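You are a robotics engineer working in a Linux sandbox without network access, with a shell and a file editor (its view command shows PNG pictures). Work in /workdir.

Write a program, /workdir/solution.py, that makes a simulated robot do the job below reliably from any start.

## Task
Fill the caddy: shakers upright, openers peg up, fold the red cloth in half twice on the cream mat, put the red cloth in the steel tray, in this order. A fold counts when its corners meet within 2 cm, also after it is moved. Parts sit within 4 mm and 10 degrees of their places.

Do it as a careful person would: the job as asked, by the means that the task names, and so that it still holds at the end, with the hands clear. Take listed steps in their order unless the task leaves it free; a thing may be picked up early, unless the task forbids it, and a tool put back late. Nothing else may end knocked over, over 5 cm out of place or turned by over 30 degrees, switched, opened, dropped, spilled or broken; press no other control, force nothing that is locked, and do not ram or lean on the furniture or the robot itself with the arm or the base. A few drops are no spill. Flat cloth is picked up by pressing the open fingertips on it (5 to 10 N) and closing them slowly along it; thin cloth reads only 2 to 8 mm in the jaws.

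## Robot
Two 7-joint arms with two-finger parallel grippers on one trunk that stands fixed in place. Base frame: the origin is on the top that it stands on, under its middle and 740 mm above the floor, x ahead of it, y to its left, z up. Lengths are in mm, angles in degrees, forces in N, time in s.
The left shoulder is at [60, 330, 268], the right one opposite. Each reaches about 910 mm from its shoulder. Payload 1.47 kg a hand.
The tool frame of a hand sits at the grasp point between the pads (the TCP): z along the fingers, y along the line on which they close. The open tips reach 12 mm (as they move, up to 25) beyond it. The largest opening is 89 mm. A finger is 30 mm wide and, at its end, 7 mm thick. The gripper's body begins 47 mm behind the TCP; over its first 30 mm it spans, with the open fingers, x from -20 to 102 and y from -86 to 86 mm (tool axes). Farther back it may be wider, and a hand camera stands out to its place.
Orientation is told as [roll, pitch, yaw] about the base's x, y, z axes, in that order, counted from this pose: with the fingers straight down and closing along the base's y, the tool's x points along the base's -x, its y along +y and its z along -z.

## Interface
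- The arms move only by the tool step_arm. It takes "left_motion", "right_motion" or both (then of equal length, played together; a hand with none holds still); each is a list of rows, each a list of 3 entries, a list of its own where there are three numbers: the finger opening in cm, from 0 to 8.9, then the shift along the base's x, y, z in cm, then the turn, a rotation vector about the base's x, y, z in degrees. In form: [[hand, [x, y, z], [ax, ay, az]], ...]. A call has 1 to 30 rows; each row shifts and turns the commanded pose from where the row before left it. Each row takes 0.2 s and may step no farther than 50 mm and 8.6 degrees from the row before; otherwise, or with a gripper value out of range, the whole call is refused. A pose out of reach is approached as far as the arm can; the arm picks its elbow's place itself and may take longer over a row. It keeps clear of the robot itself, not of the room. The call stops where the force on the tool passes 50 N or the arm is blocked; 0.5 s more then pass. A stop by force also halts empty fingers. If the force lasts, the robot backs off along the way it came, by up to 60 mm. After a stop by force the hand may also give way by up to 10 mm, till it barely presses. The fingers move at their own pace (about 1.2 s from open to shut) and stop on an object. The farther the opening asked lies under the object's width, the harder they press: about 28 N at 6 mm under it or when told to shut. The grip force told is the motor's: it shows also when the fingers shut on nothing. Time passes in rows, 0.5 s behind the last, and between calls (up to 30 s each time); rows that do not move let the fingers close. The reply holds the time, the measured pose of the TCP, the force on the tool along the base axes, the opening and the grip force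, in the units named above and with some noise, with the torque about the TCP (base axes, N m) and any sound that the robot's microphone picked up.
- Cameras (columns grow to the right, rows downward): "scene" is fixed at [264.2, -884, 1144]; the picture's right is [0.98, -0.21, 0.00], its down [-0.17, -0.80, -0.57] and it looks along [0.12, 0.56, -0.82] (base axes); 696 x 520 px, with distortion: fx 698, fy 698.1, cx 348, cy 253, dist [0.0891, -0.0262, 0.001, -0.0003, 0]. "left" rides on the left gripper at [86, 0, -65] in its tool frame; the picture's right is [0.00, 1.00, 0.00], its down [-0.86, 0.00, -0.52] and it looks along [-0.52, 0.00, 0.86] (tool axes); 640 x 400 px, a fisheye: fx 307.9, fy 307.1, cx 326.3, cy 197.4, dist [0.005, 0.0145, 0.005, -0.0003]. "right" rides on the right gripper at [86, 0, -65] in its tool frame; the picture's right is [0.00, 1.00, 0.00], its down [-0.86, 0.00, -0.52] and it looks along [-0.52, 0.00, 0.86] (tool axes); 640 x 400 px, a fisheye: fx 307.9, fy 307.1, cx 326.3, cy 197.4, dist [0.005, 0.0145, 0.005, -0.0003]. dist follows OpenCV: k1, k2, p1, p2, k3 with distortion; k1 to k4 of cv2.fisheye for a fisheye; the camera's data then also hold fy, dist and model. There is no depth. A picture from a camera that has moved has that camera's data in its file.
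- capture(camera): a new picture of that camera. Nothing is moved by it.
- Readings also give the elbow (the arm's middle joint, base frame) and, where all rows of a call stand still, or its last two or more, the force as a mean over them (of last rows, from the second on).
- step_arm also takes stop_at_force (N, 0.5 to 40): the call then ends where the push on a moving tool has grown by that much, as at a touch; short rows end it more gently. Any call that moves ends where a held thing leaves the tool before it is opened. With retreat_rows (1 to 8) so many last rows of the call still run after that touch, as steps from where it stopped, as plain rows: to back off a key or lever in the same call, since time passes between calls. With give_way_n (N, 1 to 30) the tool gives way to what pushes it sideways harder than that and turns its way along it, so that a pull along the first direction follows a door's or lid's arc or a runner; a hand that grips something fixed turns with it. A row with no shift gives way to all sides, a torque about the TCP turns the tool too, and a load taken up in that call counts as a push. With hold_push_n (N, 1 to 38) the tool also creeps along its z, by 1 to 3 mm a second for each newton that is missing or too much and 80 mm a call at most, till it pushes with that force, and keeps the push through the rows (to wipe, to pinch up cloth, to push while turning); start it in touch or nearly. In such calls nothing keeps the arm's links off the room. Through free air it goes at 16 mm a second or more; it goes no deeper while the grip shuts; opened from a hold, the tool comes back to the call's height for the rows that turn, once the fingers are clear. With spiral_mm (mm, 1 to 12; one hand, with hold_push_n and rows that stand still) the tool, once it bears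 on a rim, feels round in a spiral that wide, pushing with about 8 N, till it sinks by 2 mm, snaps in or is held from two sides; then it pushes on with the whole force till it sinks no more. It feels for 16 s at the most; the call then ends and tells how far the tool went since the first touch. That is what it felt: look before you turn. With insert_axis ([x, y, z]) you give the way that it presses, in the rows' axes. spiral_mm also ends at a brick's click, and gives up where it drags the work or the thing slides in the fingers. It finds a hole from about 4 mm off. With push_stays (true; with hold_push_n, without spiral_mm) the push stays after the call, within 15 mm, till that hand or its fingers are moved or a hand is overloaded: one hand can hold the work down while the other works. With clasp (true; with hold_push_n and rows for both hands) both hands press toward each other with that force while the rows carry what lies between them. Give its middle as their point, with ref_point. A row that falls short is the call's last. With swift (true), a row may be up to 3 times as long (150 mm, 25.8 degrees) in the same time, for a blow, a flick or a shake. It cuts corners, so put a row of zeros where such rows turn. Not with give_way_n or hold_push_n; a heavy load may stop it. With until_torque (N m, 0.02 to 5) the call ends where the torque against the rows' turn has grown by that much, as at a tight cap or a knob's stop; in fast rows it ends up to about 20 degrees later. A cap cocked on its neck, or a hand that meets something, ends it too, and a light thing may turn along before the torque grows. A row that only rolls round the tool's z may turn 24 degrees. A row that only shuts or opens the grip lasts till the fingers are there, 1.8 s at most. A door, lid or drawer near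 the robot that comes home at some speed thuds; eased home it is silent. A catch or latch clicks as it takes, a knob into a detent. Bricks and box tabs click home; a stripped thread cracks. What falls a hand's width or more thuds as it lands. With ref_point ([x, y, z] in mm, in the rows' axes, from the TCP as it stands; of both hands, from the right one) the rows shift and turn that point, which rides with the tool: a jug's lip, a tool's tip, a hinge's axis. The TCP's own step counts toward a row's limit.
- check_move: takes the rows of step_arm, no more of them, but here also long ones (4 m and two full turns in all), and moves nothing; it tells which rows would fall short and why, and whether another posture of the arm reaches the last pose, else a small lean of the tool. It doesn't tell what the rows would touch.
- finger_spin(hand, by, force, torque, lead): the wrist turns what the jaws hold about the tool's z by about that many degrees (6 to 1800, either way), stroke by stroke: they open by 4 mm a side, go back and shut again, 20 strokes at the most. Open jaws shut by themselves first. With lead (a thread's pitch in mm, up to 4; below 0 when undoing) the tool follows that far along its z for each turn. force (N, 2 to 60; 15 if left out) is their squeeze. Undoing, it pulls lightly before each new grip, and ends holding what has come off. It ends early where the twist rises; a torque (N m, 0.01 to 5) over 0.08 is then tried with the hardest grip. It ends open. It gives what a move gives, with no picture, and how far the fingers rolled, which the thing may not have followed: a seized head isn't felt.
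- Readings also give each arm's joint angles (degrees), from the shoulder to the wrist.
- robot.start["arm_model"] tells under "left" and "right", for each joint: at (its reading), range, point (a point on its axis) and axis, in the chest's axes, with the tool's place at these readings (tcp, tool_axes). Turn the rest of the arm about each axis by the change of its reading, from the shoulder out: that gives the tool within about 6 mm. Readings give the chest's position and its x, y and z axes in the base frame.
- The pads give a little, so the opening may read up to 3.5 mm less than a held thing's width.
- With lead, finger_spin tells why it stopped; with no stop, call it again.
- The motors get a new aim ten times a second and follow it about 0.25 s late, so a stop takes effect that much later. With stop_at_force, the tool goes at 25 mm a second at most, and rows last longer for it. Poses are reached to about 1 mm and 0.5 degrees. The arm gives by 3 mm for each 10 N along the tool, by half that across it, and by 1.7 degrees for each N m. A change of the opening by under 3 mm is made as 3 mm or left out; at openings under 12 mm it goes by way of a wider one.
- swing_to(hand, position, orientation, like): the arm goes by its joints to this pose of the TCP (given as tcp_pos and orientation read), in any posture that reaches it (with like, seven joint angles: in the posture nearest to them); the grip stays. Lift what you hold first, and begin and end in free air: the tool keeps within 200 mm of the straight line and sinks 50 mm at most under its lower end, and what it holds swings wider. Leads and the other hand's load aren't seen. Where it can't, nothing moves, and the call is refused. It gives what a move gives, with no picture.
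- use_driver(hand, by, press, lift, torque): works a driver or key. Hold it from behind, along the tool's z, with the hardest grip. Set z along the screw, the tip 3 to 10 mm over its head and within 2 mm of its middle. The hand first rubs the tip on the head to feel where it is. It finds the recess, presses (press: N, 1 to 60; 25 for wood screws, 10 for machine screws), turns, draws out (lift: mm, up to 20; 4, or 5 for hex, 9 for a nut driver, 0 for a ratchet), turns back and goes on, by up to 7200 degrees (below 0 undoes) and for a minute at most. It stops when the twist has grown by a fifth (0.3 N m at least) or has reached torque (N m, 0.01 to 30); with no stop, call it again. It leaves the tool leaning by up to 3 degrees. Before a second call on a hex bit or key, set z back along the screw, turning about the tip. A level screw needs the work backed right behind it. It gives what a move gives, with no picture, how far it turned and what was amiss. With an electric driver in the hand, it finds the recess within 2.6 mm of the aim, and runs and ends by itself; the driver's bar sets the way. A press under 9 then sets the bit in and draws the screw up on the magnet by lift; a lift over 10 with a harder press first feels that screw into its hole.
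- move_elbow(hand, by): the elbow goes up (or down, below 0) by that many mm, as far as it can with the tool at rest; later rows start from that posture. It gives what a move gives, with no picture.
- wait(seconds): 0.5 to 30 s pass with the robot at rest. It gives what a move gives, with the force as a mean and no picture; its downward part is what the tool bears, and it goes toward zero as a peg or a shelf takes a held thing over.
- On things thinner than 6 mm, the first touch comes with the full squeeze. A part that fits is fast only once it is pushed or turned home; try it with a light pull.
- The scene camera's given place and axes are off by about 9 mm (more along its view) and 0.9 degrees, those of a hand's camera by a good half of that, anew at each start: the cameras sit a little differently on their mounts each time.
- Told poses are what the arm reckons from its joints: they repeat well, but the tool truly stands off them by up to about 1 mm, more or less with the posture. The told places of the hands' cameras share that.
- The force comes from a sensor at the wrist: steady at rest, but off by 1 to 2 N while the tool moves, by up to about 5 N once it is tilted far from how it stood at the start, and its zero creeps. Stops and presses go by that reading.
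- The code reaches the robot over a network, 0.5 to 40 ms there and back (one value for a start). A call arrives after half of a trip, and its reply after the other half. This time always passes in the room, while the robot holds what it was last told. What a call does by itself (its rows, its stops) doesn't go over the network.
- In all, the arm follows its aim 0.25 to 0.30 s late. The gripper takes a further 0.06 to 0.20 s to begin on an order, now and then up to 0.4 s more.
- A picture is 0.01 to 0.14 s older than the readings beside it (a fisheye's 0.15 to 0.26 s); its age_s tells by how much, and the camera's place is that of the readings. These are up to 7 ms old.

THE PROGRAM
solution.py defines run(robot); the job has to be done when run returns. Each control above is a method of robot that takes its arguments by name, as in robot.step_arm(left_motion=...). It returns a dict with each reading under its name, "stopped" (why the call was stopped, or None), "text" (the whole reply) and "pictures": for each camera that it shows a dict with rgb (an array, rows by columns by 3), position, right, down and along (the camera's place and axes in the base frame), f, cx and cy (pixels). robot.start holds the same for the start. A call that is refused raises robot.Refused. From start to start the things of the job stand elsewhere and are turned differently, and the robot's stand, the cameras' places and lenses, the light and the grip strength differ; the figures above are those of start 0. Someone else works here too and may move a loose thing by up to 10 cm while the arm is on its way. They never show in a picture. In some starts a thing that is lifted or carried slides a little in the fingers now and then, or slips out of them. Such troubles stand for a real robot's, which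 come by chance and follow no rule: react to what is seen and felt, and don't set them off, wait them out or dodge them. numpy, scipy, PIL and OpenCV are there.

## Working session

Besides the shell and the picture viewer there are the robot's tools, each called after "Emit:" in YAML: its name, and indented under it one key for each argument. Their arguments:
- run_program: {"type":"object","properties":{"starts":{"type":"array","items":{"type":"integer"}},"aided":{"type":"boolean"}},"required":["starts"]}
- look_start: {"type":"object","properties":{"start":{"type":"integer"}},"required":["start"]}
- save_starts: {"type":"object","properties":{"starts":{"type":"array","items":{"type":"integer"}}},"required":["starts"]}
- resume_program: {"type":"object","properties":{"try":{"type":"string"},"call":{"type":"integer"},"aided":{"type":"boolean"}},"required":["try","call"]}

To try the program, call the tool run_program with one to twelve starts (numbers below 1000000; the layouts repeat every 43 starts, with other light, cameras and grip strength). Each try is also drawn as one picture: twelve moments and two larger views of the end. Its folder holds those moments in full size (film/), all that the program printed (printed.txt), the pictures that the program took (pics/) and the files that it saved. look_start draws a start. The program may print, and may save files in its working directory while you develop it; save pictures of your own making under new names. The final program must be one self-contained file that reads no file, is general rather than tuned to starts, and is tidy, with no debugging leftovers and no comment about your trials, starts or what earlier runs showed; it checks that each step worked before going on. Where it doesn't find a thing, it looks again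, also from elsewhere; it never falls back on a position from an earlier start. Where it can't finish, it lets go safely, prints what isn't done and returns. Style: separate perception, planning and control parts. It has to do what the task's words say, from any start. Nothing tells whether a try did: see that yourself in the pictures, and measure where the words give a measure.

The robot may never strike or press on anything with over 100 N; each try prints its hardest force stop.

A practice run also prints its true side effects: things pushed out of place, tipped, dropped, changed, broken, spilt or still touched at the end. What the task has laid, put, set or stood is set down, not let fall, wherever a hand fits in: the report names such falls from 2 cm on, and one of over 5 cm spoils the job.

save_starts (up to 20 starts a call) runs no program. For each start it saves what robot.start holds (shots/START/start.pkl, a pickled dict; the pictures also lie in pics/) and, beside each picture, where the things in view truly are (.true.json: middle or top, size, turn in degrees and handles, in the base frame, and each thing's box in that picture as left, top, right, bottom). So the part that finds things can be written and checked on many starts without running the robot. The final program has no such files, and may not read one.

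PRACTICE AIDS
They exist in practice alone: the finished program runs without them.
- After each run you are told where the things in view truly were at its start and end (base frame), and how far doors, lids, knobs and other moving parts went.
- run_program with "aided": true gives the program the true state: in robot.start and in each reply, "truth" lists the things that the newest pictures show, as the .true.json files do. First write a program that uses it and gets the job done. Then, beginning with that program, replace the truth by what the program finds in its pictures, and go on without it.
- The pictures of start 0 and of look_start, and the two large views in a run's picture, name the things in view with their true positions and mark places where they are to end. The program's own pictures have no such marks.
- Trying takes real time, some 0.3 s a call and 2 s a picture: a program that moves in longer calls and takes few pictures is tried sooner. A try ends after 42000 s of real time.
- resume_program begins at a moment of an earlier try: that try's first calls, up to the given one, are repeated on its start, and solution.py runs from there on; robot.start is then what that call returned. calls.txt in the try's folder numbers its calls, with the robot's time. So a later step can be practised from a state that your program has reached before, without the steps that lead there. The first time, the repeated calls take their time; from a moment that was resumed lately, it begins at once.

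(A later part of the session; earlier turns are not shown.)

```bash
cd /workdir; cat src/37_fold.py; cat src/40_rig.py
```

```text
# ---------------------------------------------------------------- planning: the cloth

SIDES = ("right", "left")
CLOTH_HOVER = 150.0
PINCH_HEIGHT = 35.0      # of the TCP, with the open fingertips just over the cloth
LET_GO = 25.0            # the opening at which the fingers leave the cloth


@dataclass(frozen=True)
class Fold:
    """One fold. Both hands pinch up the line that halves the cloth and lift it until the halves
    hang side by side; then they lay it down, with the crease ahead. Pairs are (right, left)."""
    turn: float          # the direction of laying, from the mat's long side
    flap: float          # the length of each half
    ends: tuple          # where the crease may end, along that direction from the mat's middle
    insets: tuple        # of the pinches from the cloth's edge
    leads: tuple         # of the pinches ahead of the halving line; a half that falls short needs more
    opening: float
    force: float
    brush: float         # how far the hands go on while the hanging ends touch down
    drag: float          # how far they draw the ends over the mat after that
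    lean: float          # of the fingers when they lay the crease down
    aside: float         # how far to their sides the hands get ready


FOLDS = (Fold(0.0, 191.0, (160.0, 120.0, 80.0, 185.0, 40.0), (22.0, 22.0), (-1.0, -4.0), 48.0, 7.0, 35.0, 0.0, 15.0, 50.0),
         Fold(-90.0, 141.0, (90.0, 125.0, 50.0, 10.0), (15.0, 18.0), (-4.0, -4.0), 60.0, 16.0, 60.0, 10.0, 10.0, 130.0))


@dataclass(frozen=True)
class Stroke:
    """What one hand does with the cloth. `joints` is its posture at `ready`."""
    ready: Pose
    joints: np.ndarray
    pinch: Pose
    carry: list          # from the pinch to where it lets go
    leave: list


def tips_at(place, yaw, tilt=0.0, roll=0.0):
    """The pose with the shut fingertips at a place."""
    return Pose(place, yaw, tilt, roll).carrying(UP * tip_reach(0), place)


def checked_stroke(arm, room, poses, swing):
    """The stroke of (ready, pinch, carry, leave) and the balls that cover the arm along it, or None."""
    ready, pinch, carry, leave = poses
    (joints,), (slack,) = arm.postures([ready], swing)
    way = [ready, pinch.at_height(CLOTH_HOVER), pinch, *carry, *leave, ready]
    way = [pose for start, goal in zip(way, way[1:]) for pose in (start.towards(goal, 0.5), goal)]
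    path = arm.follow(joints, way) if slack > 5 else []
    if len(path) < len(way) or arm.slack(path).min() < 5 or clearances(arm, room, way, path, LET_GO).min() < 4:
        return None
    balls = np.concatenate([placed_balls(way, hand_balls(LET_GO)), arm.link_balls(path)], axis=1)
    return Stroke(arm.wound(ready, joints), joints, pinch, carry, leave), balls


def fold_poses(fold, pinch, yaw, direction, shift, aside):
    """The poses (ready, pinch, carry, leave) of a hand that brings the crease `shift` ahead."""
    def tips(ahead, height, lean=0.0):
        return tips_at(level(pinch + heading(direction) * ahead, height), yaw, roll=lean * np.sign(wrap(yaw - direction)))

    top = shift - fold.flap - fold.brush - fold.drag
    carry = [tips(0, 40), tips(top, fold.flap + 15), tips(top + fold.brush, fold.flap - 15),
             tips(shift - 20, 22, fold.lean), tips(shift, 14, fold.lean)]
    leave = [tips(shift + 25, 34, fold.lean), tips(shift + 25, CLOTH_HOVER - 25)]
    return Pose(level(pinch + aside, CLOTH_HOVER + 30), yaw), Pose(level(pinch, PINCH_HEIGHT), yaw), carry, leave


def apart(balls, others):
    gaps = np.linalg.norm(balls[:, :, None, :3] - others[:, None, :, :3], axis=-1)
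    return (gaps - balls[:, :, None, 3] - others[:, None, :, 3]).min()


def plan_hands(arms, room, ends, fold, shift):
    """The strokes that lay the line between two ends down `shift` ahead of where it is, or None."""
    crease = bearing(ends[1] - ends[0])
    flips = (0, 180) if np.linalg.norm(ends[1] - ends[0]) > 250 else (0,)
    options = sorted(itertools.product(flips, (0, 8, -8), WIDE_SWINGS),
                     key=lambda option: option[0] / 100 + abs(option[1]) / 4 + abs(option[2]) / 30)
    strokes = []
    for i, (side, inward) in enumerate(zip(SIDES, (1, -1))):
        pinch = ends[i] + heading(crease) * inward * fold.insets[i] + heading(crease - 90) * fold.leads[i]
        aside = heading(room.mat.angle - 90 * inward) * fold.aside
        found = (checked_stroke(arms[side], room, fold_poses(fold, pinch, crease + 180 * i + flip + twist,
                                                             crease - 90, shift, aside), swing)
                 for flip, twist, swing in options)
        strokes.append(list(itertools.islice(filter(None, found), 5)))
        if not strokes[-1]:
            return None
    for (right, right_balls), (left, left_balls) in itertools.product(*strokes):
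        if apart(right_balls, left_balls) > 5:
            return {"right": right, "left": left}
    return None


def plan_fold(arms, room, cloth, fold, *later):
    """The strokes of both hands for a fold that leaves the later folds possible, or None."""
    ends = cloth.halving(room.mat.angle + fold.turn + 90)
    direction = bearing(ends[1] - ends[0]) - 90
    for end in fold.ends:
        shift = end - (ends.mean(axis=0) - room.mat.middle) @ heading(direction)
        strokes = plan_hands(arms, room, ends, fold, shift)
        box = Placed(ends.mean(axis=0) + heading(direction) * (shift - fold.flap / 2), direction)
        size = (fold.flap, np.linalg.norm(ends[1] - ends[0]))
        folded = Cloth(box.corners(size), Grid(box.middle, size, 2.0, direction).points.reshape(-1, 3))
        if strokes is not None and (not later or plan_fold(arms, room, folded, *later) is not None):
            return strokes
    return None


@dataclass(frozen=True)
class Haul:
    """How the right hand draws the folded cloth into the tray by the middle of its crease."""
    inset: float = 22.0
    opening: float = 60.0
    force: float = 8.0
    height: float = 35.0     # of the fingertips on the way
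    beyond: float = 30.0     # how far past the tray's middle they go


HAUL = Haul()


def plan_haul(arm, room, cloth):
    """The stroke that draws the cloth into the tray, or None."""
    ends = cloth.halving(room.mat.angle - 90)
    out, into = bearing(ends[1] - ends[0]), room.mat.angle - 90 + wrap(2 * (room.tray.angle - room.mat.angle)) / 2
    pinch, goal = ends[1] - heading(out) * HAUL.inset, room.tray.middle + heading(into) * HAUL.beyond
    handles = np.array([pinch, pinch + heading(bearing(goal - pinch) + 25) * 70, goal - heading(into) * 170, goal])
    shares = np.linspace(0, 1, 13)[:, None]
    curve = np.hstack([(1 - shares) ** 3, 3 * shares * (1 - shares) ** 2, 3 * shares ** 2 * (1 - shares), shares ** 3]) @ handles
    courses = np.array([wrap(bearing(step) - out) for step in np.diff(curve, axis=0)])
    for tilt, swing, turn in itertools.product((0, 10, 20), WIDE_SWINGS, (90, -90)):
        yaw = out + turn
        yaws = yaw + np.r_[courses[:-1] * np.minimum(np.arange(1, 12) / 4, 0.8), wrap(into - out)]
        tilts = shares[1:, 0] ** 2 * tilt * np.sign(heading(yaw) @ (arm.shoulder - goal))     # for more reach
        carry = [tips_at(level(pinch, HAUL.height - 10), yaw),
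                 *(tips_at(level(place, HAUL.height), *angles) for place, *angles in zip(curve[1:], yaws, tilts))]
        carry.append(carry[-1].at_height(TRAY_RIM + 22))
        leave = [carry[-1].moved(heading(into) * 12 + UP * 25), carry[-1].at_height(CLOTH_HOVER - 30)]
        poses = Pose(level(pinch, CLOTH_HOVER + 30), yaw), Pose(level(pinch, PINCH_HEIGHT), yaw), carry, leave
        if (found := checked_stroke(arm, replace(room, tray=None), poses, swing)) is not None:
            return {"right": found[0]}
    return None


# ---------------------------------------------------------------- control: the arms

class Rig:
    """The two arms. A path is a list of poses; `paths` holds one of equal length for each hand."""

    def __init__(self, robot):
        self.robot = robot
        self.state = robot.start
        self.arms = {side: Arm(robot.start, side) for side in SIDES}
        self.opening = {side: min(self.width(side), WIDEST) for side in SIDES}

    def joints(self, side):
        return np.array(self.state[f"{side}_joint angles"], float)

    def width(self, side):
        return self.state[f"{side}_width"]

    def pose(self, side):
        roll, tilt, yaw = self.state[f"{side}_orientation"]
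        pose = Pose(np.array(self.state[f"{side}_tcp_pos"], float), yaw, tilt, roll)
        return self.arms[side].wound(pose, self.joints(side))

    def _call(self, control, **arguments):
        try:
            self.state = getattr(self.robot, control)(**arguments)
        except self.robot.Refused as refusal:
            raise Failure(f"a move was refused: {refusal}") from refusal
        return self.state["stopped"]

    def _row(self, side, start=None, goal=None):
        if start is None:
            return [self.opening[side] / 10, [0.0] * 3, [0.0] * 3]
        return [self.opening[side] / 10, ((goal.point - start.point) / 10).tolist(), start.turn_to(goal).tolist()]

    def _rows(self, paths, step):
        rows, poses = {side: [] for side in paths}, {side: self.pose(side) for side in paths}
        for goals in zip(*paths.values()):
            goals = {side: replace(goal, yaw=poses[side].yaw + wrap(goal.yaw - poses[side].yaw))
                     for side, goal in zip(paths, goals)}
            count = max(row_count(poses[side], goal, np.linalg.norm(goal.point - poses[side].point) / step, 8.5)
                        for side, goal in goals.items())
            for side, goal in goals.items():
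                between = [poses[side].towards(goal, k / count) for k in range(count + 1)]
                rows[side] += [self._row(side, *pair) for pair in zip(between, between[1:])]
            poses = goals
        return rows

    def _play(self, rows, **options):
        """Plays rows, 30 a call; tells why they were stopped, if they were."""
        for first in range(0, len(next(iter(rows.values()))), 30):
            motions = {f"{side}_motion": rows[side][first:first + 30] for side in rows}
            if stopped := self._call("step_arm", **motions, **options):
                return stopped
        return None

    def move(self, paths, opening=None, step=49.0, still=0):
        """Moves through the free air and checks that the hands got there."""
        if opening is not None:
            self.opening.update(dict.fromkeys(paths, opening))
        rows = self._rows(paths, step)
        if stopped := self._play({side: rows[side] + [self._row(side)] * still for side in rows}):
            raise Failure(f"a move was stopped: {stopped}")
        for side, path in paths.items():
            pose = self.pose(side)
            if np.linalg.norm(pose.point - path[-1].point) > 12 or np.linalg.norm(pose.turn_to(path[-1])) > 5:
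                raise Failure(f"the {side} hand fell short of its goal")

    def rise(self, side, height):
        pose = self.pose(side)
        if pose.point[2] < height - 5:
            self.move({side: [pose.at_height(height)]}, step=35.0)

    def feel(self, side, path, force, step=5.0):
        """Moves slowly until the hand meets something; tells whether it did."""
        return self._play(self._rows({side: path}, step), stop_at_force=force) is not None

    def press(self, sides, force, rows, then_open_to=None):
        """Presses along the fingers for some rows, and keeps pressing while the fingers move."""
        motions = {side: [self._row(side)] * rows for side in sides}
        if then_open_to is not None:
            self.opening.update(dict.fromkeys(sides, then_open_to))
            motions = {side: [*motions[side], self._row(side)] for side in sides}
        return self._play(motions, hold_push_n=force)

    def grip(self, sides, opening):
        self.opening.update(dict.fromkeys(sides, opening))
        self._play({side: [self._row(side)] for side in sides})

    def settle(self, side, posture):
        """Brings the arm into a posture while the tool stays where it is."""
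        if abs(self.joints(side) - posture).max() > 10:
            if stopped := self._call("swing_to", hand=side, position=self.state[f"{side}_tcp_pos"],
                                     orientation=self.state[f"{side}_orientation"], like=posture.tolist()):
                raise Failure(f"a move was stopped: {stopped}")

    def travel(self, side, room, goal, posture, opening=None):
        """Goes round everything in the room to a pose, and ends there in the given posture."""
        arm = self.arms[side]
        way = plan_travel(arm, room, self.pose(side), self.joints(side), goal, max(self.opening[side], opening or 0))
        if way is None:
            raise Failure(f"the {side} hand has no clear way")
        while len(arm.follow(self.joints(side), way)) < len(way) > 4:
            self.settle(side, arm.postures([self.pose(side)])[0][0])
            self.move({side: way[:4]})
            way = way[4:]
        self.move({side: way}, opening, still=1)
        self.settle(side, posture)
```

```bash
cd /workdir; ls runs; ls runs/013* | head -30; cat tools/folds.py; cat tools/tr.py; cat dev/r3.py; cat dev/spy.py; cat dev/_var.py
```

```text
002_start1
005_start0
006_start3
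007_start3
007_start33
007_start8
008_start3
008_start33
008_start42
008_start8
009_start0
009_start1
009_start11
009_start15
009_start16
009_start3
009_start30
009_start31
009_start32
009_start33
009_start42
009_start8
010_start43
010_start47
010_start49
010_start57
010_start59
010_start61
010_start62
010_start64
010_start65
010_start66
010_start75
010_start79
011_start0
011_start20
011_start4
011_start5
012_start10
012_start14
012_start20
012_start22
012_start23
012_start29
012_start30
012_start31
012_start34
012_start4
012_start41
012_start5
013_start0
013_start1
013_start12
013_start13
013_start14
013_start2
013_start22
013_start23
013_start4
013_start5
013_start7
013_start9
runs/013_start0:
calls.txt
film
film.png
log.pkl
mount.pkl
out.txt
pics
printed.txt
solution.py
stage0.pkl
stage1.pkl
stage2.pkl
stage3.pkl

runs/013_start1:
calls.txt
film
film.png
log.pkl
mount.pkl
out.txt
pics
printed.txt
solution.py
stage0.pkl
stage1.pkl

runs/013_start12:
calls.txt
import sys,glob,pickle,numpy as np,itertools
for run in sorted(sum((glob.glob(f'runs/{r}_start*') for r in sys.argv[1:]),[]),key=lambda r:(r[5:8],int(r.split('start')[1]))):
    S=[pickle.load(open(f,'rb')) for f in sorted(glob.glob(run+'/stage*.pkl'))]
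    if not S: continue
    v={k:{a:b for a,b in x.items()} for k,x in S[0]['v'].items() if k!='start'}
    o=run[5:].replace('_start',':')+' '+' '.join(f"{a[:2]}{b}" for x in v.values() for a,b in x.items()).replace(', ',',')
    for i,s in enumerate(S[1:],1):
        c=s['c']
        if i==1: o+=f" |1 L{(c[0]-c[3]).round().astype(int)} R{(c[1]-c[2]).round().astype(int)}"
        else:
            d=(c-c[0]).round().astype(int); o+=f" |{i} {max(np.linalg.norm(a-b) for a,b in itertools.combinations(c,2)):.0f} TI{d[3]} BI{d[2]} BO{d[1]}"
            if i==3: o+=f" off{(np.mean(s['seen'],0)-s['tray']).round().astype(int)}"
    print(o.replace('[ ','[').replace('  ',' '))
import sys,pickle,numpy as np
run=sys.argv[1]; a,b=int(sys.argv[2]),int(sys.argv[3]); names=sys.argv[4:]
for n,name,kw,r in pickle.load(open(run+'/log.pkl','rb')):
    if a<=n<=b:
        if name=='capture': print(n,[(t['name'][:9],t.get('centre'),t.get('yaw'),t.get('tilt')) for t in r.get('truth') or [] if any(x in t['name'] for x in names)])
        elif 'stop_at_force' in kw or 'hold_push_n' in kw: print('   ',n,r['right_tcp_pos'],r['right_wrist_force'],r['right_moment'])


def cloth_truth(room):
    t=[t for t in SPY.truth if t['name']=='red cloth']
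    if not t: return None
    o=np.array(t[0]['own_corners'],float); o=np.c_[o[:,:2],np.zeros(4)]
    return room.mat.local(o), t[0]
class DevFolder(ClothFolder):
    def measure(self,near,folds):
        super().measure(near,folds); c,t=cloth_truth(self.room); self.stage=getattr(self,'stage',-1)+1
        print('  TRUE',self.stage,c.round(1).tolist(),'top',t['top_z'],'centre',self.room.mat.local(np.array(t['centre'])).round(0) if 'centre' in t else '')
        pickle.dump(dict(v=VARIANT,c=c,seen=self.room.mat.local(self.cloth.corners),t=t,mat=(self.room.mat.middle,self.room.mat.angle),tray=self.room.mat.local(self.room.tray.middle)),open(f'stage{self.stage}.pkl','wb'))
    def probe(self,strokes):
        rows={}
        for side,k in strokes.items():
            way=[self.rig.pose(side),k.pinch.at_height(CLOTH_HOVER),k.pinch,*k.carry,*k.leave]
            rows[side+'_motion']=[self.rig._row(side,a,b) for a,b in zip(way,way[1:])]
        r=self.rig.robot._r.check_move(**rows); print('  CHECK',r['text'][:300].replace('\n',' / '),[k for k in r if k not in('text',)][:8])
def run(robot):
    global FOLDS,HAUL,VARIANT
    VARIANT=v=VAR[tuple(robot.start['left_tcp_pos'])]; print(v)
    FOLDS=(replace(FOLDS[0],**v.get('f1',{})),replace(FOLDS[1],**v.get('f2',{}))); HAUL=replace(HAUL,**v.get('h',{}))
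    rig = Rig(robot); scout = Scout(rig)
    scout.find_parts=lambda pictures: setattr(scout.room,'caddy',find_caddy(pictures))
    scout.survey()
    pickle.dump((scout.mount, scout.table), open('mount.pkl','wb'))
    f=DevFolder(rig,scout); f.measure(level(scout.room.mat.middle,0),0); f.fold(0); f.fold(1); f.haul()
    print('Done', rig.state['time'])


import sys, time, pickle, traceback
class Spy:
    """Development only: logs every call and keeps the truth away from the program."""
    def __init__(s, robot):
        s._r=robot; s.start=robot.start; s.Refused=robot.Refused; s.n=0; s.truth=robot.start.get('truth') or []; s.log=[]; s.last=robot.start
    def __getattr__(s, name):
        f=getattr(s._r,name)
        def call(**kw):
            t=time.time(); s.n+=1
            opts={k:(np.round(v,2).tolist() if isinstance(v,(list,float)) else v) for k,v in kw.items() if not k.endswith('_motion')}
            try: r=f(**kw)
            except s.Refused as e:
                print(f'#{s.n} {name} REFUSED {e}'); raise
            s.log.append((s.n,name,kw,{k:v for k,v in r.items() if k!='pictures'}))
            if name=='capture':
                s.truth=r.get('truth') or s.truth; print(f'#{s.n} capture {kw["camera"]}')
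                for t in r.get('truth') or []:
                    if t['name']=='red cloth' and SHOW_CLOTH: print('   CLOTH',np.array(t['own_corners']).astype(int).tolist(),'top',t['top_z'])
            elif name=='check_move': print(f'#{s.n} check', {k:v for k,v in r.items() if k not in('pictures','truth')})
            else:
                s.last=r; hs=[h for h in('left','right') if h+'_motion' in kw or kw.get('hand')==h] or ['right']
                rows=len(kw.get(hs[0]+'_motion',[])); note=[l for l in r['text'].split('\n') if l and not l.startswith(('left_','right_','time','chest','left joints','right joints','stopped'))]
                print(f"#{s.n} [{r['time']:.1f}] {name}{rows or ''} {opts or ''} "+' | '.join(f"{h[0]} p{r[h+'_tcp_pos']} o{r[h+'_orientation']} F{r[h+'_wrist_force']} w{r[h+'_width']} g{r[h+'_finger_force']} j{np.round(r[h+'_joint angles']).astype(int).tolist()}" for h in hs)+f" ({time.time()-t:.0f}s)"+(f" STOP {r['stopped'][:75]}" if r['stopped'] else '')+(f" NOTE {note}" if note else ''))
            return r
        return call
SHOW_CLOTH=False
_run=run
def run(robot):
    global SPY
    out=sys.stdout; sys.stdout=open('out.txt','w',buffering=1); SPY=Spy(robot)
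    try: _run(SPY)
    except BaseException: traceback.print_exc(file=sys.stdout); print("!! "+traceback.format_exc().strip().split("\n")[-1])
    finally:
        pickle.dump(SPY.log,open('log.pkl','wb')); sys.stdout.close(); sys.stdout=out
        print(''.join(l for l in open('out.txt') if l.startswith(('Done','Not done','!')))[:500])

VAR={(460.5, 47.8, 224.9): {'f2': {'force': 10, 'brush': 35, 'drag': 0, 'leads': (0, 0)}, 'h': {'inset': 22, 'opening': 60}, 'start': 0}, (462.9, -2.7, 250.0): {'f2': {'force': 16, 'brush': 35, 'drag': 0, 'leads': (-4, -4)}, 'h': {'inset': 22, 'opening': 60}, 'start': 2}, (386.0, -66.2, 307.9): {'f2': {'force': 22, 'brush': 35, 'drag': 0, 'leads': (0, 0)}, 'h': {'inset': 12, 'opening': 50}, 'start': 5}, (462.0, 33.0, 257.7): {'f2': {'force': 10, 'brush': 60, 'drag': 10, 'leads': (-4, -4)}, 'h': {'inset': 12, 'opening': 50}, 'start': 14}, (388.9, -43.7, 323.0): {'f2': {'force': 16, 'brush': 60, 'drag': 10, 'leads': (0, 0)}, 'h': {'inset': 22, 'opening': 60}, 'start': 22}, (462.8, 8.0, 326.5): {'f2': {'force': 22, 'brush': 60, 'drag': 10, 'leads': (-4, -4)}, 'h': {'inset': 22, 'opening': 60}, 'start': 1}, (509.3, 17.3, 263.9): {'f2': {'force': 10, 'brush': 35, 'drag': 0, 'leads': (-4, -4)}, 'h': {'inset': 12, 'opening': 50}, 'start': 4}, (462.1, -23.1, 291.9): {'f2': {'force': 16, 'brush': 35, 'drag': 0, 'leads': (0, 0)}, 'h': {'inset': 12, 'opening': 50}, 'start': 9}, (383.8, 79.0, 352.3): {'f2': {'force': 22, 'brush': 35, 'drag': 0, 'leads': (-4, -4)}, 'h': {'inset': 22, 'opening': 60}, 'start': 13}, (462.5, 11.4, 261.8): {'f2': {'force': 10, 'brush': 60, 'drag': 10, 'leads': (0, 0)}, 'h': {'inset': 22, 'opening': 60}, 'start': 7}, (461.3, -30.3, 255.6): {'f2': {'force': 16, 'brush': 60, 'drag': 10, 'leads': (-4, -4)}, 'h': {'inset': 12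, 'opening': 50}, 'start': 12}, (461.8, -31.6, 324.4): {'f2': {'force': 22, 'brush': 60, 'drag': 10, 'leads': (0, 0)}, 'h': {'inset': 12, 'opening': 50}, 'start': 23}}
```

```bash
cd /workdir; cat src/02_geometry.py src/05_things.py src/30_arm.py
```

```text
# ---------------------------------------------------------------- geometry

def heading(angle):
    """Level unit vector at an angle from the base's x."""
    return np.array([np.cos(np.radians(angle)), np.sin(np.radians(angle)), 0.0])


def bearing(vector):
    return np.degrees(np.arctan2(vector[1], vector[0]))


def unit(vector):
    return vector / np.linalg.norm(vector, axis=-1, keepdims=True)


def level(point, z):
    """The point moved to height z."""
    return np.array([point[0], point[1], z], float)


def ring(middle, radius, count):
    return middle + radius * np.array([heading(360 * k / count) for k in range(count)])


def wrap(angle):
    return (angle + 180.0) % 360.0 - 180.0


@dataclass(frozen=True)
class Pose:
    """A pose of the tool. With a positive tilt the camera's side of the hand is raised."""
    point: np.ndarray
    yaw: float
    tilt: float = 0.0
    roll: float = 0.0

    @property
    def axes(self):
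        turn = Rotation.from_euler("xyz", [self.roll, self.tilt, self.yaw], degrees=True)
        return turn.as_matrix() @ np.diag([-1.0, 1.0, -1.0])

    def moved(self, shift):
        return replace(self, point=self.point + shift)

    def at_height(self, z):
        return replace(self, point=level(self.point, z))

    def carrying(self, tool_point, place):
        """The same orientation, with a point of the tool frame at the given place."""
        return replace(self, point=place - self.axes @ tool_point)

    def to_base(self, tool_points):
        return tool_points @ self.axes.T + self.point

    def to_tool(self, points):
        return (points - self.point) @ self.axes

    def towards(self, other, share):
        ends = [(p.point, p.yaw, p.tilt, p.roll) for p in (self, other)]
        return Pose(*(a + share * (b - a) for a, b in zip(*ends)))

    def turn_to(self, other):
        return Rotation.from_matrix(other.axes @ self.axes.T).as_rotvec(degrees=True)


# ---------------------------------------------------------------- the things of the job

@dataclass(frozen=True)
class Kind:
    """A round part. Its axis runs from its foot to its head: a cap or a peg."""
    name: str
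    colours: tuple           # that its body may show
    radius: float
    length: float
    body: float              # length from the foot to the head
    head_radius: float
    head_colour: str


SALT = Kind("salt shaker", ("cream", "steel"), 18.0, 74.0, 62.0, 18.0, "steel")
MINT = Kind("mint shaker", ("mint",), 14.5, 74.0, 62.0, 14.5, "steel")
SPICE = Kind("spice shaker", ("spice",), 23.0, 74.0, 62.0, 23.0, "steel")
OPENER = Kind("opener", ("orange",), 10.0, 82.0, 55.0, 5.5, "orange")

CAP_HOLES_HEIGHT = 75.0      # of the holes in a shaker's cap, over its foot
CADDY_SIZE = (260.0, 66.0)
CADDY_TOP = 32.0
CADDY_FLOOR = 6.0
# Each hole of the caddy: its part, its place along the caddy and its radius.
HOLES = ((SALT, -100.0, 19.2), (OPENER, -50.0, 11.0), (MINT, -3.0, 15.8),
         (OPENER, 44.0, 11.0), (SPICE, 98.0, 24.2))
MAT_SIZE = (440.0, 326.0)
MAT_TOP = 4.0
TRAY_SIZE = (270.0, 210.0)
TRAY_RIM = 20.0
TRAY_FLOOR = 4.0
CLOTH_SIZE = (383.0, 283.0)
CLOTH_TOP = 5.5


@dataclass(frozen=True)
class Placed:
    """A level thing: its middle and the direction of its long side."""
    middle: np.ndarray
    angle: float

    def at(self, along, across=0.0):
        along, across = np.asarray(along)[..., None], np.asarray(across)[..., None]
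        return self.middle + along * heading(self.angle) + across * heading(self.angle + 90)

    def corners(self, size):
        return self.at(*(np.array([[-1, 1, 1, -1], [-1, -1, 1, 1]]) * np.array(size)[:, None] / 2))

    def local(self, points):
        return (points - self.middle) @ np.array([heading(self.angle), heading(self.angle + 90)]).T


@dataclass(frozen=True)
class Part:
    kind: Kind
    foot: np.ndarray
    axis: np.ndarray

    @property
    def upright(self):
        return self.axis[2] > 0.7

    @property
    def in_caddy(self):
        return self.upright and self.foot[2] == CADDY_FLOOR

    @property
    def middle(self):
        return self.foot + self.axis * self.kind.length / 2

    def circle(self, along, radius, count):
        """Points round the axis, at a distance from the foot."""
        aside = heading(bearing(self.axis) + 90)
        return self.foot + ring(UP * along, radius, count) @ np.array([aside, np.cross(self.axis, aside), self.axis])

    def shifted(self, shift, turn):
        """The part moved, and turned about the upright through its middle."""
        axis = Rotation.from_euler("z", turn, degrees=True).apply(self.axis)
        return Part(self.kind, self.middle + shift - axis * self.kind.length / 2, axis)

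    def held_in(self, pose):
        """The part in the tool frame, centred by the jaws."""
        return Part(self.kind, pose.to_tool(self.foot) * (1, 0, 1), unit(self.axis @ pose.axes * (1, 0, 1)))

    def carried_by(self, pose):
        """A part of the tool frame in the base frame."""
        return Part(self.kind, pose.to_base(self.foot), pose.axes @ self.axis)


def seated(caddy, hole):
    """The part of a hole, as it is to stand there."""
    return Part(HOLES[hole][0], level(caddy.at(HOLES[hole][1]), CADDY_FLOOR), UP)


@dataclass(frozen=True)
class Cloth:
    """The cloth as seen from above: its four corners, counterclockwise, and the points that it covers."""
    corners: np.ndarray
    points: np.ndarray

    @property
    def middle(self):
        return self.corners.mean(axis=0)

    def halving(self, angle):
        """The ends of the line that halves the cloth in about that direction."""
        order = np.argsort(self.corners @ heading(angle))
        start, goal = self.corners[order[:2]].mean(axis=0), self.corners[order[2:]].mean(axis=0)
        line = Placed(start, bearing(goal - start))
        along, across = line.local(self.points).T
        return line.at(np.percentile(along[abs(across) < 20], (0.3, 99.7)))

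    def size(self, angle):
        """The greater length of its two sides along a direction, and that of the two across it."""
        sides = np.roll(self.corners, 1, axis=0) - self.corners
        lengths = np.linalg.norm(sides, axis=1)[np.argsort(-abs(unit(sides) @ heading(angle)))]
        return np.array([lengths[:2].max(), lengths[2:].max()])


# ---------------------------------------------------------------- planning: the arm and the room

CAMERA = np.array([86.0, 0.0, -65.0])       # in the tool frame
CAMERA_AXES = np.array([[0.0, 1, 0], [-0.86, 0, -0.52], [-0.52, 0, 0.86]]).T   # right, down, along
CAMERA_LEAN = 31.0                          # the tilt at which the camera looks straight down
WRIST = np.array([0.0, 0.0, -247.0])
FINGER_HALF_WIDTH = 15.0
WIDEST = 89.0                               # opening of the fingers
BASE_RADIUS = 66.0
MAST_RADIUS = 50.0                          # the robot's post, at the base's origin


def tip_reach(opening):
    """How far the fingertips reach beyond the TCP."""
    return 25.0 - 13.0 * (opening / WIDEST) ** 2.4


def hand_balls(opening):
    """Balls (x, y, z, radius) in the tool frame that cover the hand and the wrist."""
    tip, half = tip_reach(opening), opening / 2
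    balls = [(0, 0, z, 48) for z in (-150, -200, -247)] + [(58, 0, -105, 14)]
    for side in (-1, 1):
        balls += [(x, side * (half + 4), tip - back, 4) for x in (-11, 0, 11) for back in (4, 14, 24)]
        balls += [(x, side * (half + 8), tip - back, 9) for x in (-7, 7) for back in (35, 48)]
        balls += [(x, side * (half + 21), tip - 66, 13) for x in (-5, 5)]
        balls += [(0, side * (half + 24), -66, 20), (0, side * 20, -68, 27), (0, side * 20, -110, 34),
                  (-45, side * 10, -98, 24), (86, side * 10, -74, 22)]
    return np.array(balls, float)


def part_balls(part):
    """Balls (x, y, z, radius) that stand for a part."""
    rims = [part.circle(along, part.kind.radius - 4, 8) for along in np.linspace(4, part.kind.length - 4, 4)]
    return np.c_[np.concatenate(rims), np.full(32, 4.0)]


class Arm:
    """The kinematics of one arm. Joint angles may come in batches, one posture a row."""

    def __init__(self, start, side):
        model, chest = start["arm_model"][side], np.array(start["chest position"])
        self.zero = np.array(model["at"])
        self.limits = np.array(model["range"])
        self.points = np.array(model["point"]) + chest
        self.axes = unit(np.array(model["axis"]))
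        self.tcp = np.array(model["tcp"]) + chest
        self.tool = np.array(model["tool_axes"]).T
        self.shoulder = self.points[0]
        self.sense = np.sign(self.axes[0, 2])

    def frames(self, joints):
        """The joints' points and axes, the TCP and the tool's axes."""
        turn, shift = np.tile(np.eye(3), (len(joints), 1, 1)), np.zeros((len(joints), 3))
        points, axes = [], []
        for point, axis, angle in zip(self.points, self.axes, np.radians(joints - self.zero).T):
            points.append(turn @ point + shift)
            axes.append(turn @ axis)
            turn = turn @ Rotation.from_rotvec(angle[:, None] * axis).as_matrix()
            shift = points[-1] - turn @ point
        return np.stack(points, 1), np.stack(axes, 1), turn @ self.tcp + shift, turn @ self.tool

    def _solve(self, joints, poses, free, rounds):
        """The least change of the free joints that reaches the poses, and whether it does."""
        goals, goal_axes = np.array([p.point for p in poses]), np.array([p.axes for p in poses])
        for _ in range(rounds):
            points, axes, tcp, tool = self.frames(joints)
            slopes = np.concatenate([np.cross(axes, tcp[:, None] - points) / 1000, axes], axis=2) * free[:, None]
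            turn = Rotation.from_matrix(goal_axes @ tool.transpose(0, 2, 1)).as_rotvec()
            error = np.concatenate([(goals - tcp) / 1000, turn], axis=1)
            pull = np.linalg.solve(slopes.transpose(0, 2, 1) @ slopes + 1e-5 * np.eye(6), error[..., None])
            step = np.degrees(slopes @ pull)[..., 0]
            joints = joints + step * np.minimum(1, 20 / (abs(step).max(axis=1, keepdims=True) + 1e-9))
        return joints, np.linalg.norm(error, axis=1) < 2e-3

    def slack(self, joints):
        """How far the postures are from the nearest joint limit."""
        return np.minimum(joints - self.limits[:, 0], self.limits[:, 1] - joints).min(axis=-1)

    def azimuth(self, pose):
        return bearing(pose.to_base(WRIST) - self.shoulder)

    def wound(self, pose, joints):
        """The pose with its yaw counted in whole turns as the wrist stands in that posture."""
        expected = self.azimuth(pose) + 180 - self.sense * joints[6]
        return replace(pose, yaw=expected + wrap(pose.yaw - expected))

    def postures(self, poses, swing=0.0):
        """The elbow-up postures for the poses and their slack, which is -1 out of reach.
        `swing` is the angle of the third joint, which leans the elbow aside."""
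        seeds = np.array([[self.sense * self.azimuth(p) - swing, -15, swing, 135, 0, 60,
                           self.sense * wrap(180 + self.azimuth(p) - p.yaw)] for p in poses])
        joints, reached = self._solve(seeds, poses, np.array([1.0, 1, 0, 1, 1, 1, 1]), 30)
        joints[:, 6] = wrap(joints[:, 6])
        return joints, np.where(reached, self.slack(joints), -1.0)

    def follow(self, joints, poses):
        """The postures that the arm takes along closely spaced poses, as far as it gets."""
        path = []
        for pose in poses:
            (joints,), (reached,) = self._solve(joints[None], [pose], np.ones(7), 4)
            if not reached or self.slack(joints) < 2:
                break
            path.append(joints)

    def arc(self, start, goal, step=40.0):
        """Closely spaced poses from start to goal on which the wrist goes round the shoulder."""
        spokes = [level(pose.to_base(WRIST) - self.shoulder, 0) for pose in (start, goal)]
        radii, angles = np.linalg.norm(spokes, axis=1), [bearing(spoke) for spoke in spokes]

        def at(share):
            pose = start.towards(goal, share)
            spoke = heading(np.interp(share, (0, 1), angles)) * np.interp(share, (0, 1), radii)
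            return pose.carrying(WRIST, self.shoulder + spoke).at_height(pose.point[2])

        length = np.linalg.norm(np.diff([at(share).point for share in np.linspace(0, 1, 9)], axis=0), axis=1).sum()
        return [at(share) for share in np.linspace(0, 1, 1 + row_count(start, goal, length / step))[1:]]

    def link_balls(self, joints):
        """Balls along the upper arm and the forearm, for each posture."""
        points = self.frames(joints)[0]
        chain = [points[:, a] + share * (points[:, b] - points[:, a])
                 for a, b in ((1, 2), (3, 5)) for share in (0.0, 0.25, 0.5, 0.75, 1.0)]
        radii = np.tile([62.0, 55, 50, 50, 55, 55, 50, 45, 45, 48], (len(joints), 1))
        return np.dstack([np.stack(chain, 1), radii])


def row_count(start, goal, least=1.0, turn=8.0):
    """How many rows the turn from start to goal takes, or `least` if that is more."""
    angle = np.hypot(goal.tilt - start.tilt, abs(goal.yaw - start.yaw) + abs(goal.roll - start.roll))
    return int(np.ceil(max(least, angle / turn, 1.0)))


def straight(start, goal, step=40.0):
    count = row_count(start, goal, np.linalg.norm(goal.point - start.point) / step)
    return [start.towards(goal, k / count) for k in range(1, count + 1)]


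def outside(*excesses):
    """The distance from a solid, given how far points lie beyond each of its pairs of faces."""
    excesses = np.array(np.broadcast_arrays(*excesses))
    return np.linalg.norm(np.maximum(excesses, 0), axis=0) + np.minimum(excesses.max(axis=0), 0)


@dataclass
class Room:
    """What is known of the table. `filled` holds the numbers of the caddy's filled holes;
    with an `allowance` the things count as that much smaller."""
    mat: Placed = None
    wall: Placed = None
    tray: Placed = None
    caddy: Placed = None
    loose: tuple = ()
    filled: frozenset = frozenset()
    allowance: float = 0.0

    @property
    def seated(self):
        return [seated(self.caddy, hole) for hole in self.filled]

    def without(self, part):
        return replace(self, loose=tuple(other for other in self.loose if other is not part))

    def floor(self, points):
        """The height on which a part would rest at the points."""
        boxes = ((self.mat, MAT_SIZE, MAT_TOP), (self.tray, TRAY_SIZE, TRAY_FLOOR), (self.caddy, CADDY_SIZE, CADDY_TOP))
        return np.max([top * (abs(box.local(points)) < np.array(size) / 2).all(axis=-1)
                       for box, size, top in boxes], axis=0)

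    def inland(self, point):
        """How far at least a point is from the table's edge, going by what stands on the table."""
        corners = np.concatenate([self.mat.corners(MAT_SIZE), self.tray.corners(TRAY_SIZE),
                                  self.caddy.corners(CADDY_SIZE)])
        return cv2.pointPolygonTest(cv2.convexHull(corners[:, :2].astype(np.float32)), point[:2].tolist(), True)

    def bare(self, part):
        """Whether a part would rest on the bare table there, with room round it."""
        balls = part_balls(part)
        off_mat = (abs(self.mat.local(balls[:, :3])) > np.array(MAT_SIZE) / 2 + 8).any(axis=1).all()
        return off_mat and self.inland(part.middle) > 25 and self.gaps(balls * (1, 1, 0, 1) + (0, 0, 10, 0), steep=10.0) > 20

    def gaps(self, balls, steep=1.0):
        """The least distance of each set of balls from the things in the room. Heights over the
        table, the mat and the caddy count `steep` times, for the fingers may come close to these."""
        points, radii = balls[..., :3], balls[..., 3] - self.allowance

        def over(top):
            return (points[..., 2] - radii - top) * steep + radii

        gaps = [over(0.0), np.hypot(points[..., 0], points[..., 1]) - MAST_RADIUS]
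        if self.wall is not None:
            gaps.append(-self.wall.local(points)[..., 0] - 20)
        for box, size, height in ((self.mat, MAT_SIZE, over(MAT_TOP)), (self.caddy, CADDY_SIZE, over(CADDY_TOP)),
                                  (self.tray, TRAY_SIZE, points[..., 2] - TRAY_RIM)):
            if box is not None:
                beyond = abs(box.local(points)) - np.array(size) / 2
                gaps.append(outside(beyond[..., 0], beyond[..., 1], height))
        for part in (*self.loose, *self.seated):
            along = (points - part.middle) @ part.axis
            aside = np.linalg.norm(points - part.middle - along[..., None] * part.axis, axis=-1)
            gaps.append(outside(abs(along) - part.kind.length / 2, aside - part.kind.radius))
        return (np.min(gaps, axis=0) - radii).min(axis=-1)


def placed_balls(poses, balls):
    """Balls of the tool frame in the base frame, one set a pose."""
    return np.array([np.c_[pose.to_base(balls[:, :3]), balls[:, 3]] for pose in poses])


def clearances(arm, room, poses, joints, opening):
    """For each pose: how clear the hand and the arm are of the room and of the robot itself."""
    hand, links = placed_balls(poses, hand_balls(opening)), arm.link_balls(joints)
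    spoke = hand[..., :3] - arm.shoulder
    base = outside(np.hypot(spoke[..., 0], spoke[..., 1]) - BASE_RADIUS, spoke[..., 2]) - hand[..., 3]
    upper = links[:, None, :5] - hand[:, :, None] * (1, 1, 1, -1)
    own = np.minimum(base.min(axis=1), (np.linalg.norm(upper[..., :3], axis=-1) - upper[..., 3]).min(axis=(1, 2)))
    return np.min([room.gaps(hand, steep=6.0), room.gaps(links[:, 2:]), own], axis=0)
```

```bash
cd /workdir; python3 tools/folds.py 013; for s in 0 1; do echo == $s; cut -c1-420 runs/013_start$s/out.txt | sed -n '/TRUE 0/,/TRUE 1/p'; done
```

```text
013:0 fo10 br35 dr0 le(0,0) in22 op60 |1 L[26 25] R[-3 25] |2 66 TI[-22 -13] BI[-19 -16] BO[-24 -61] |3 38 TI[-10  6] BI[-12  5] BO[-22 -30] off[6 14]
013:1 fo22 br60 dr10 le(-4,-4) in22 op60 |1 L[-11  2] R[-1 1]
013:2 fo16 br35 dr0 le(-4,-4) in22 op60 |1 L[27 24] R[-2 24]
013:4 fo10 br35 dr0 le(-4,-4) in12 op50 |1 L[26 25] R[-2 25] |2 66 TI[-21 -17] BI[-16 -21] BO[-23 -62] |3 41 TI[-8 1] BI[-2 -1] BO[-7 -40] off[1 20]
013:5 fo22 br35 dr0 le(0,0) in12 op50 |1 L[-8 3] R[-2 3]
013:7 fo10 br60 dr10 le(0,0) in22 op60 |1 L[27 24] R[-2 23] |2 44 TI[-18 -3] BI[-13 -30] BO[-17 -41] |3 78 TI[-5 9] BI[3 8] BO[66 -23] off[2 7]
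013:9 fo16 br35 dr0 le(0,0) in12 op50 |1 L[-9 2] R[-2 2]
013:12 fo16 br60 dr10 le(-4,-4) in12 op50 |1 L[-8 6] R[-8 2] |2 70 TI[10 -4] BI[61 33] BO[33 -1] |3 77 TI[11 2] BI[56 52] BO[30 24] off[3 21]
013:13 fo22 br35 dr0 le(-4,-4) in22 op60
013:14 fo10 br60 dr10 le(-4,-4) in12 op50 |1 L[26 27] R[-6 25] |2 54 TI[-37 -39] BI[-13 -1] BO[-22 -49] |3 49 TI[-27 -35] BI[-7 5] BO[-10 -44] off[4 28]
013:22 fo16 br60 dr10 le(0,0) in22 op60 |1 L[-8 4] R[-6 3]
013:23 fo22 br60 dr10 le(0,0) in12 op50
== 0
  TRUE 0 [[-199.6, 143.7], [-205.2, -138.3], [176.7, -152.2], [183.4, 129.8]] top 7.0 centre [-7. -8.]
#20 [50.7] step_arm15  r p[414.7, -152.6, 179.3] o[-0.2, 0.0, 89.3] F[-0.1, 0.1, -0.1] w48.1 g0.0 j[-8, -13, 33, 137, 9, 54, 110] (15s)
#21 [52.1] swing_to {'hand': 'right', 'position': [414.7, -152.6, 179.3], 'orientation': [-0.2, 0.0, 89.3], 'like': [26.64, -10.68, 0.0, 136.72, 0.0, 53.97, 117.41]} r p[414.8, -152.3, 178.9] o[-0.4, -0.2, 89.3] F[0.0, -0.2, -0.1] w48.1 g0.0 j[27, -11, -1, 137, 0, 53, 117] (4s)
#22 [55.4] step_arm9  l p[414.5, 188.7, 180.0] o[0.0, 0.1, -90.7] F[0.1, 0.0, 0.0] w48.5 g0.1 j[-73, -78, 67, 133, 65, 97, 60] (8s)
#23 [58.0] swing_to {'hand': 'left', 'position': [414.5, 188.7, 180.0], 'orientation': [0.0, 0.1, -90.7], 'like': [21.8, -13.54, 0.0, 139.49, -0.01, 54.06, 111.02]} l p[414.3, 188.8, 179.0] o[-0.1, -0.1, -90.5] F[0.2, 0.2, 0.2] w48.5 g0.0 j[20, -13, 2, 140, 1, 54, 111] (7s)
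  CHECK every row is in reach ['stopped', 'every row is in reach', 'truth', 'pictures']
#24 [59.4] step_arm4  l p[414.4, 138.5, 71.4] o[0.1, 0.3, -90.9] F[0.2, -0.1, 0.3] w48.5 g0.0 j[22, 3, 7, 142, -1, 34, 119] | r p[413.4, -101.9, 70.2] o[0.2, 0.1, 89.3] F[0.2, -0.1, 0.0] w48.1 g0.0 j[29, 6, 4, 138, -1, 35, 124] (3s)
#25 [60.5] step_arm2  l p[413.1, 139.3, 34.1] o[-0.1, -0.1, -90.9] F[-0.1, -0.1, -0.1] w48.5 g0.1 j[22, 9, 6, 143, -2, 28, 119] | r p[413.7, -103.5, 34.8] o[0.2, 0.1, 89.2] F[0.0, -0.1, -0.1] w48.1 g0.1 j[29, 12, 3, 139, -1, 29, 124] (4s)
#26 [63.3] step_arm5 {'hold_push_n': 7.0} l p[414.4, 137.9, 30.6] o[0.3, -0.3, -90.8] F[-1.5, -0.5, 6.7] w10.4 g1.7 j[22, 10, 6, 143, -2, 26, 119] | r p[415.6, -101.8, 30.9] o[-0.3, 0.3, 89.0] F[-0.3, 0.7, 7.2] w10.1 g1.8 j[30, 13, 3, 139, -2, 28, 126] (24s)
#27 [68.8] step_arm1  l p[414.5, 138.1, 30.3] o[0.4, -0.3, -90.8] F[-0.9, -0.7, 5.5] w2.9 g6.5 j[22, 10, 6, 143, -2, 26, 119] | r p[415.3, -102.1, 30.5] o[-0.4, 0.1, 89.1] F[-1.5, -0.5, 7.8] w2.9 g8.2 j[30, 13, 3, 139, -2, 28, 125] (92s)
#28 [70.2] step_arm4  l p[413.0, 139.3, 62.8] o[-0.3, 0.3, -90.8] F[0.1, -0.7, -0.3] w2.9 g6.5 j[22, 5, 6, 142, -1, 33, 118] | r p[412.2, -103.2, 61.6] o[0.1, 0.0, 89.1] F[-0.2, 0.5, -0.5] w2.9 g8.0 j[29, 7, 3, 139, -1, 34, 124] (27s)
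#29 [74.6] step_arm19  l p[591.0, 136.8, 36.5] o[-15.2, -0.4, -90.9] F[0.0, -0.6, -0.3] w2.9 g6.7 j[16, 43, 3, 86, 3, 66, 106] | r p[591.1, -105.5, 37.4] o[15.5, 0.2, 89.6] F[-0.5, 0.2, 0.0] w2.9 g8.3 j[20, 45, 0, 82, 6, 68, 109] (98s)
#30 [75.8] step_arm1  l p[590.8, 136.6, 37.5] o[-15.1, -0.2, -90.8] F[-0.1, -0.1, 0.0] w24.9 g0.1 j[16, 43, 3, 86, 3, 66, 106] | r p[591.1, -105.6, 37.4] o[15.5, 0.2, 89.6] F[-0.4, -0.1, 0.2] w24.9 g0.0 j[20, 45, 0, 82, 6, 68, 109] (23s)
#31 [77.1] step_arm3  l p[617.0, 136.0, 57.8] o[-15.2, -0.1, -90.8] F[-0.3, 0.1, -0.3] w24.9 g0.0 j[16, 46, 3, 76, 3, 72, 106] | r p[617.2, -105.2, 58.6] o[14.9, -0.2, 89.1] F[-0.4, -0.1, -0.4] w24.9 g0.0 j[20, 48, 0, 73, 6, 73, 109] (15s)
#32 [80.2] step_arm9  l p[414.0, 188.4, 179.7] o[0.2, 0.2, -90.8] F[0.1, 0.1, -0.2] w24.9 g0.0 j[20, -14, 2, 140, 0, 54, 111] | r p[414.6, -152.1, 180.0] o[0.0, 0.1, 89.1] F[0.1, 0.1, -0.4] w24.9 g0.1 j[27, -10, 0, 136, 0, 54, 118] (14s)
#33 [82.7] step_arm9  l p[279.5, 289.6, 330.3] o[0.0, 0.0, -60.0] F[0.0, -0.1, -0.2] w24.9 g0.1 j[10, -51, 0, 140, 0, 91, 130] (13s)
#34 [86.8] step_arm17  r p[433.5, -1.2, 264.0] o[-0.1, 15.9, -165.0] F[0.5, 0.0, -0.5] w24.9 g0.0 j[39, -6, 5, 122, -9, 50, 34] (19s)
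#35 capture right
#36 [90.2] step_arm12  r p[385.2, -330.3, 293.7] o[-0.1, 16.1, -180.0] F[0.6, 0.1, -0.1] w24.9 g0.1 j[22, -46, -17, 147, -16, 63, 14] (14s)
#37 [92.2] swing_to {'hand': 'right', 'position': [385.2, -330.3, 293.7], 'orientation': [-0.1, 16.1, -180.0], 'like': [-0.06, -44.26, 0.0, 147.72, 0.02, 60.55, -0.07]} r p[384.9, -330.1, 294.0] o[-0.1, 16.1, -179.9] F[0.6, 0.0, -0.4] w24.9 g0.1 j[0, -44, 0, 148, 0, 60, 0] (10s)
#38 capture right
  cloth [[-13.6, -160.4], [171.6, -154.5], [170.6, 132.5], [-27.7, 118.7]] [198.9 287.1]
  TRUE 1 [[-2.5, 146.2], [-18.2, -135.8], [-15.3, -160.8], [-28.6, 121.3]] top 19.0 centre [ 75. -11.]
== 1
  TRUE 0 [[-197.1, 150.7], [-198.6, -132.3], [184.5, -140.5], [186.9, 142.5]] top 6.0 centre [-2.  2.]
#21 [50.3] step_arm15  r p[425.2, -145.9, 179.4] o[0.1, 0.2, 89.4] F[-0.1, -0.1, 0.1] w47.7 g0.0 j[-2, -9, 28, 134, 5, 54, 113] (17s)
#22 [51.6] swing_to {'hand': 'right', 'position': [425.2, -145.9, 179.4], 'orientation': [0.1, 0.2, 89.4], 'like': [26.78, -8.16, 0.0, 134.19, 0.0, 53.96, 117.52]} r p[425.4, -145.9, 179.5] o[0.1, 0.2, 89.4] F[-0.6, -0.2, -0.1] w47.7 g0.1 j[26, -8, 0, 134, 0, 54, 118] (5s)
#23 [54.6] step_arm9  l p[425.7, 193.6, 180.3] o[-0.1, 0.0, -90.7] F[-0.1, 0.2, 0.2] w48.3 g0.1 j[-75, -76, 68, 131, 65, 96, 59] (9s)
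#24 [57.1] swing_to {'hand': 'left', 'position': [425.7, 193.6, 180.3], 'orientation': [-0.1, 0.0, -90.7], 'like': [20.41, -11.81, 0.0, 137.86, -0.0, 53.95, 109.66]} l p[426.0, 193.9, 180.3] o[-0.1, 0.2, -90.6] F[0.1, 0.2, 0.1] w48.3 g0.1 j[19, -12, 2, 138, 0, 54, 110] (8s)
  CHECK every row is in reach ['stopped', 'every row is in reach', 'truth', 'pictures']
#25 [58.5] step_arm4  l p[424.7, 142.8, 70.2] o[-0.1, -0.1, -90.9] F[0.0, 0.5, 0.1] w48.3 g0.0 j[21, 5, 6, 141, -1, 34, 117] | r p[425.1, -95.3, 70.2] o[0.1, 0.2, 89.4] F[-0.4, -0.2, 0.2] w47.7 g0.2 j[29, 9, 4, 136, -1, 36, 124] (4s)
#26 [59.4] step_arm2  l p[425.4, 144.5, 34.0] o[-0.1, -0.1, -90.9] F[0.1, 0.4, -0.1] w48.3 g0.0 j[21, 10, 6, 142, -2, 28, 117] | r p[425.1, -96.9, 34.3] o[-0.2, -0.3, 88.9] F[-0.7, -0.1, -0.1] w47.7 g0.1 j[29, 14, 4, 137, -2, 29, 125] (4s)
#27 [61.5] step_arm5 {'hold_push_n': 7.0} l p[427.6, 143.4, 30.9] o[0.4, -0.2, -90.8] F[0.9, 0.2, 5.7] w12.8 g1.1 j[21, 11, 5, 142, -2, 27, 118] | r p[426.7, -95.6, 31.3] o[-0.6, -0.5, 89.0] F[-0.7, -0.2, 7.4] w13.2 g1.0 j[29, 14, 4, 137, -2, 28, 125] (21s)
#28 [67.1] step_arm1  l p[427.2, 143.7, 30.6] o[0.3, -0.4, -90.8] F[0.9, 0.0, 5.3] w4.8 g3.4 j[21, 11, 5, 142, -2, 27, 117] | r p[426.1, -95.6, 30.8] o[-0.3, -0.2, 89.2] F[-1.6, -0.3, 5.8] w3.1 g4.9 j[29, 14, 4, 137, -2, 29, 125] (66s)
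#29 [68.4] step_arm4  l p[423.6, 144.5, 62.3] o[0.0, 0.2, -90.8] F[0.1, -0.3, -0.1] w2.3 g25.6 j[21, 6, 6, 141, -1, 33, 117] | r p[423.8, -96.8, 61.9] o[0.2, -0.1, 89.1] F[-0.2, 0.3, -0.3] w2.7 g5.0 j[28, 10, 4, 136, -1, 34, 124] (20s)
#30 [72.8] step_arm19  l p[596.2, 141.3, 37.4] o[-15.1, -0.2, -90.7] F[0.0, 0.3, 0.2] w2.3 g26.0 j[16, 43, 3, 85, 3, 66, 106] | r p[596.0, -99.3, 38.2] o[14.9, 0.0, 89.3] F[-0.7, 0.4, 0.0] w2.7 g4.5 j[20, 46, 1, 81, 5, 68, 110] (80s)
#31 [74.1] step_arm1  l p[595.1, 141.3, 37.4] o[-15.1, 0.3, -90.7] F[0.3, 0.4, 0.4] w24.4 g0.1 j[16, 43, 3, 85, 3, 66, 106] | r p[595.7, -99.2, 37.9] o[14.9, 0.1, 89.3] F[-0.8, 0.1, 0.2] w24.8 g0.2 j[20, 46, 1, 81, 5, 68, 110] (22s)
#32 [75.2] step_arm3  l p[621.1, 141.6, 58.2] o[-15.2, -0.1, -90.7] F[0.3, 0.3, 0.4] w24.4 g0.1 j[15, 46, 2, 76, 3, 73, 105] | r p[620.2, -99.2, 58.9] o[14.9, 0.1, 89.2] F[-0.6, 0.5, 0.0] w24.8 g0.0 j[20, 49, 1, 71, 5, 74, 110] (14s)
#33 [78.3] step_arm9  l p[426.7, 193.4, 181.4] o[0.2, -0.1, -90.7] F[0.2, 0.2, 0.1] w24.4 g0.1 j[19, -12, 2, 138, 0, 54, 109] | r p[425.5, -145.5, 179.9] o[0.1, -0.1, 89.2] F[-0.6, 0.2, -0.2] w24.8 g0.1 j[26, -8, 0, 134, 0, 54, 117] (15s)
#34 [80.7] step_arm9  l p[279.3, 289.8, 329.2] o[-0.1, 0.1, -60.2] F[0.2, 0.2, 0.1] w24.4 g0.0 j[10, -51, 1, 140, 0, 91, 130] (10s)
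#35 [84.9] step_arm17  r p[437.6, 5.3, 263.9] o[0.0, 15.9, -165.0] F[-0.5, -0.4, -0.1] w24.8 g0.0 j[37, -4, 7, 120, -9, 50, 34] (16s)
#36 capture right
#37 [88.2] step_arm12  r p[384.9, -329.6, 292.9] o[0.1, 16.0, 179.9] F[-0.1, 0.1, -0.3] w24.8 g0.1 j[20, -46, -15, 148, -15, 62, 13] (15s)
#38 [89.4] swing_to {'hand': 'right', 'position': [384.9, -329.6, 292.9], 'orientation': [0.1, 16.0, 179.9], 'like': [0.05, -44.26, 0.0, 147.75, -0.01, 60.5, 0.04]} r p[385.0, -329.6, 293.1] o[0.1, 16.0, 179.9] F[-0.1, -0.1, 0.0] w24.8 g0.0 j[0, -44, 0, 148, 0, 60, 0] (4s)
#39 capture right
  cloth [[173.4, -147.4], [176.2, 136.0], [-13.7, 141.5], [-13.5, -139.0]] [190.  283.4]
  TRUE 1 [[-19.1, 146.1], [-16.6, -136.9], [-15.6, -137.9], [-8.1, 144.1]] top 17.0 centre [77.  0.]
```

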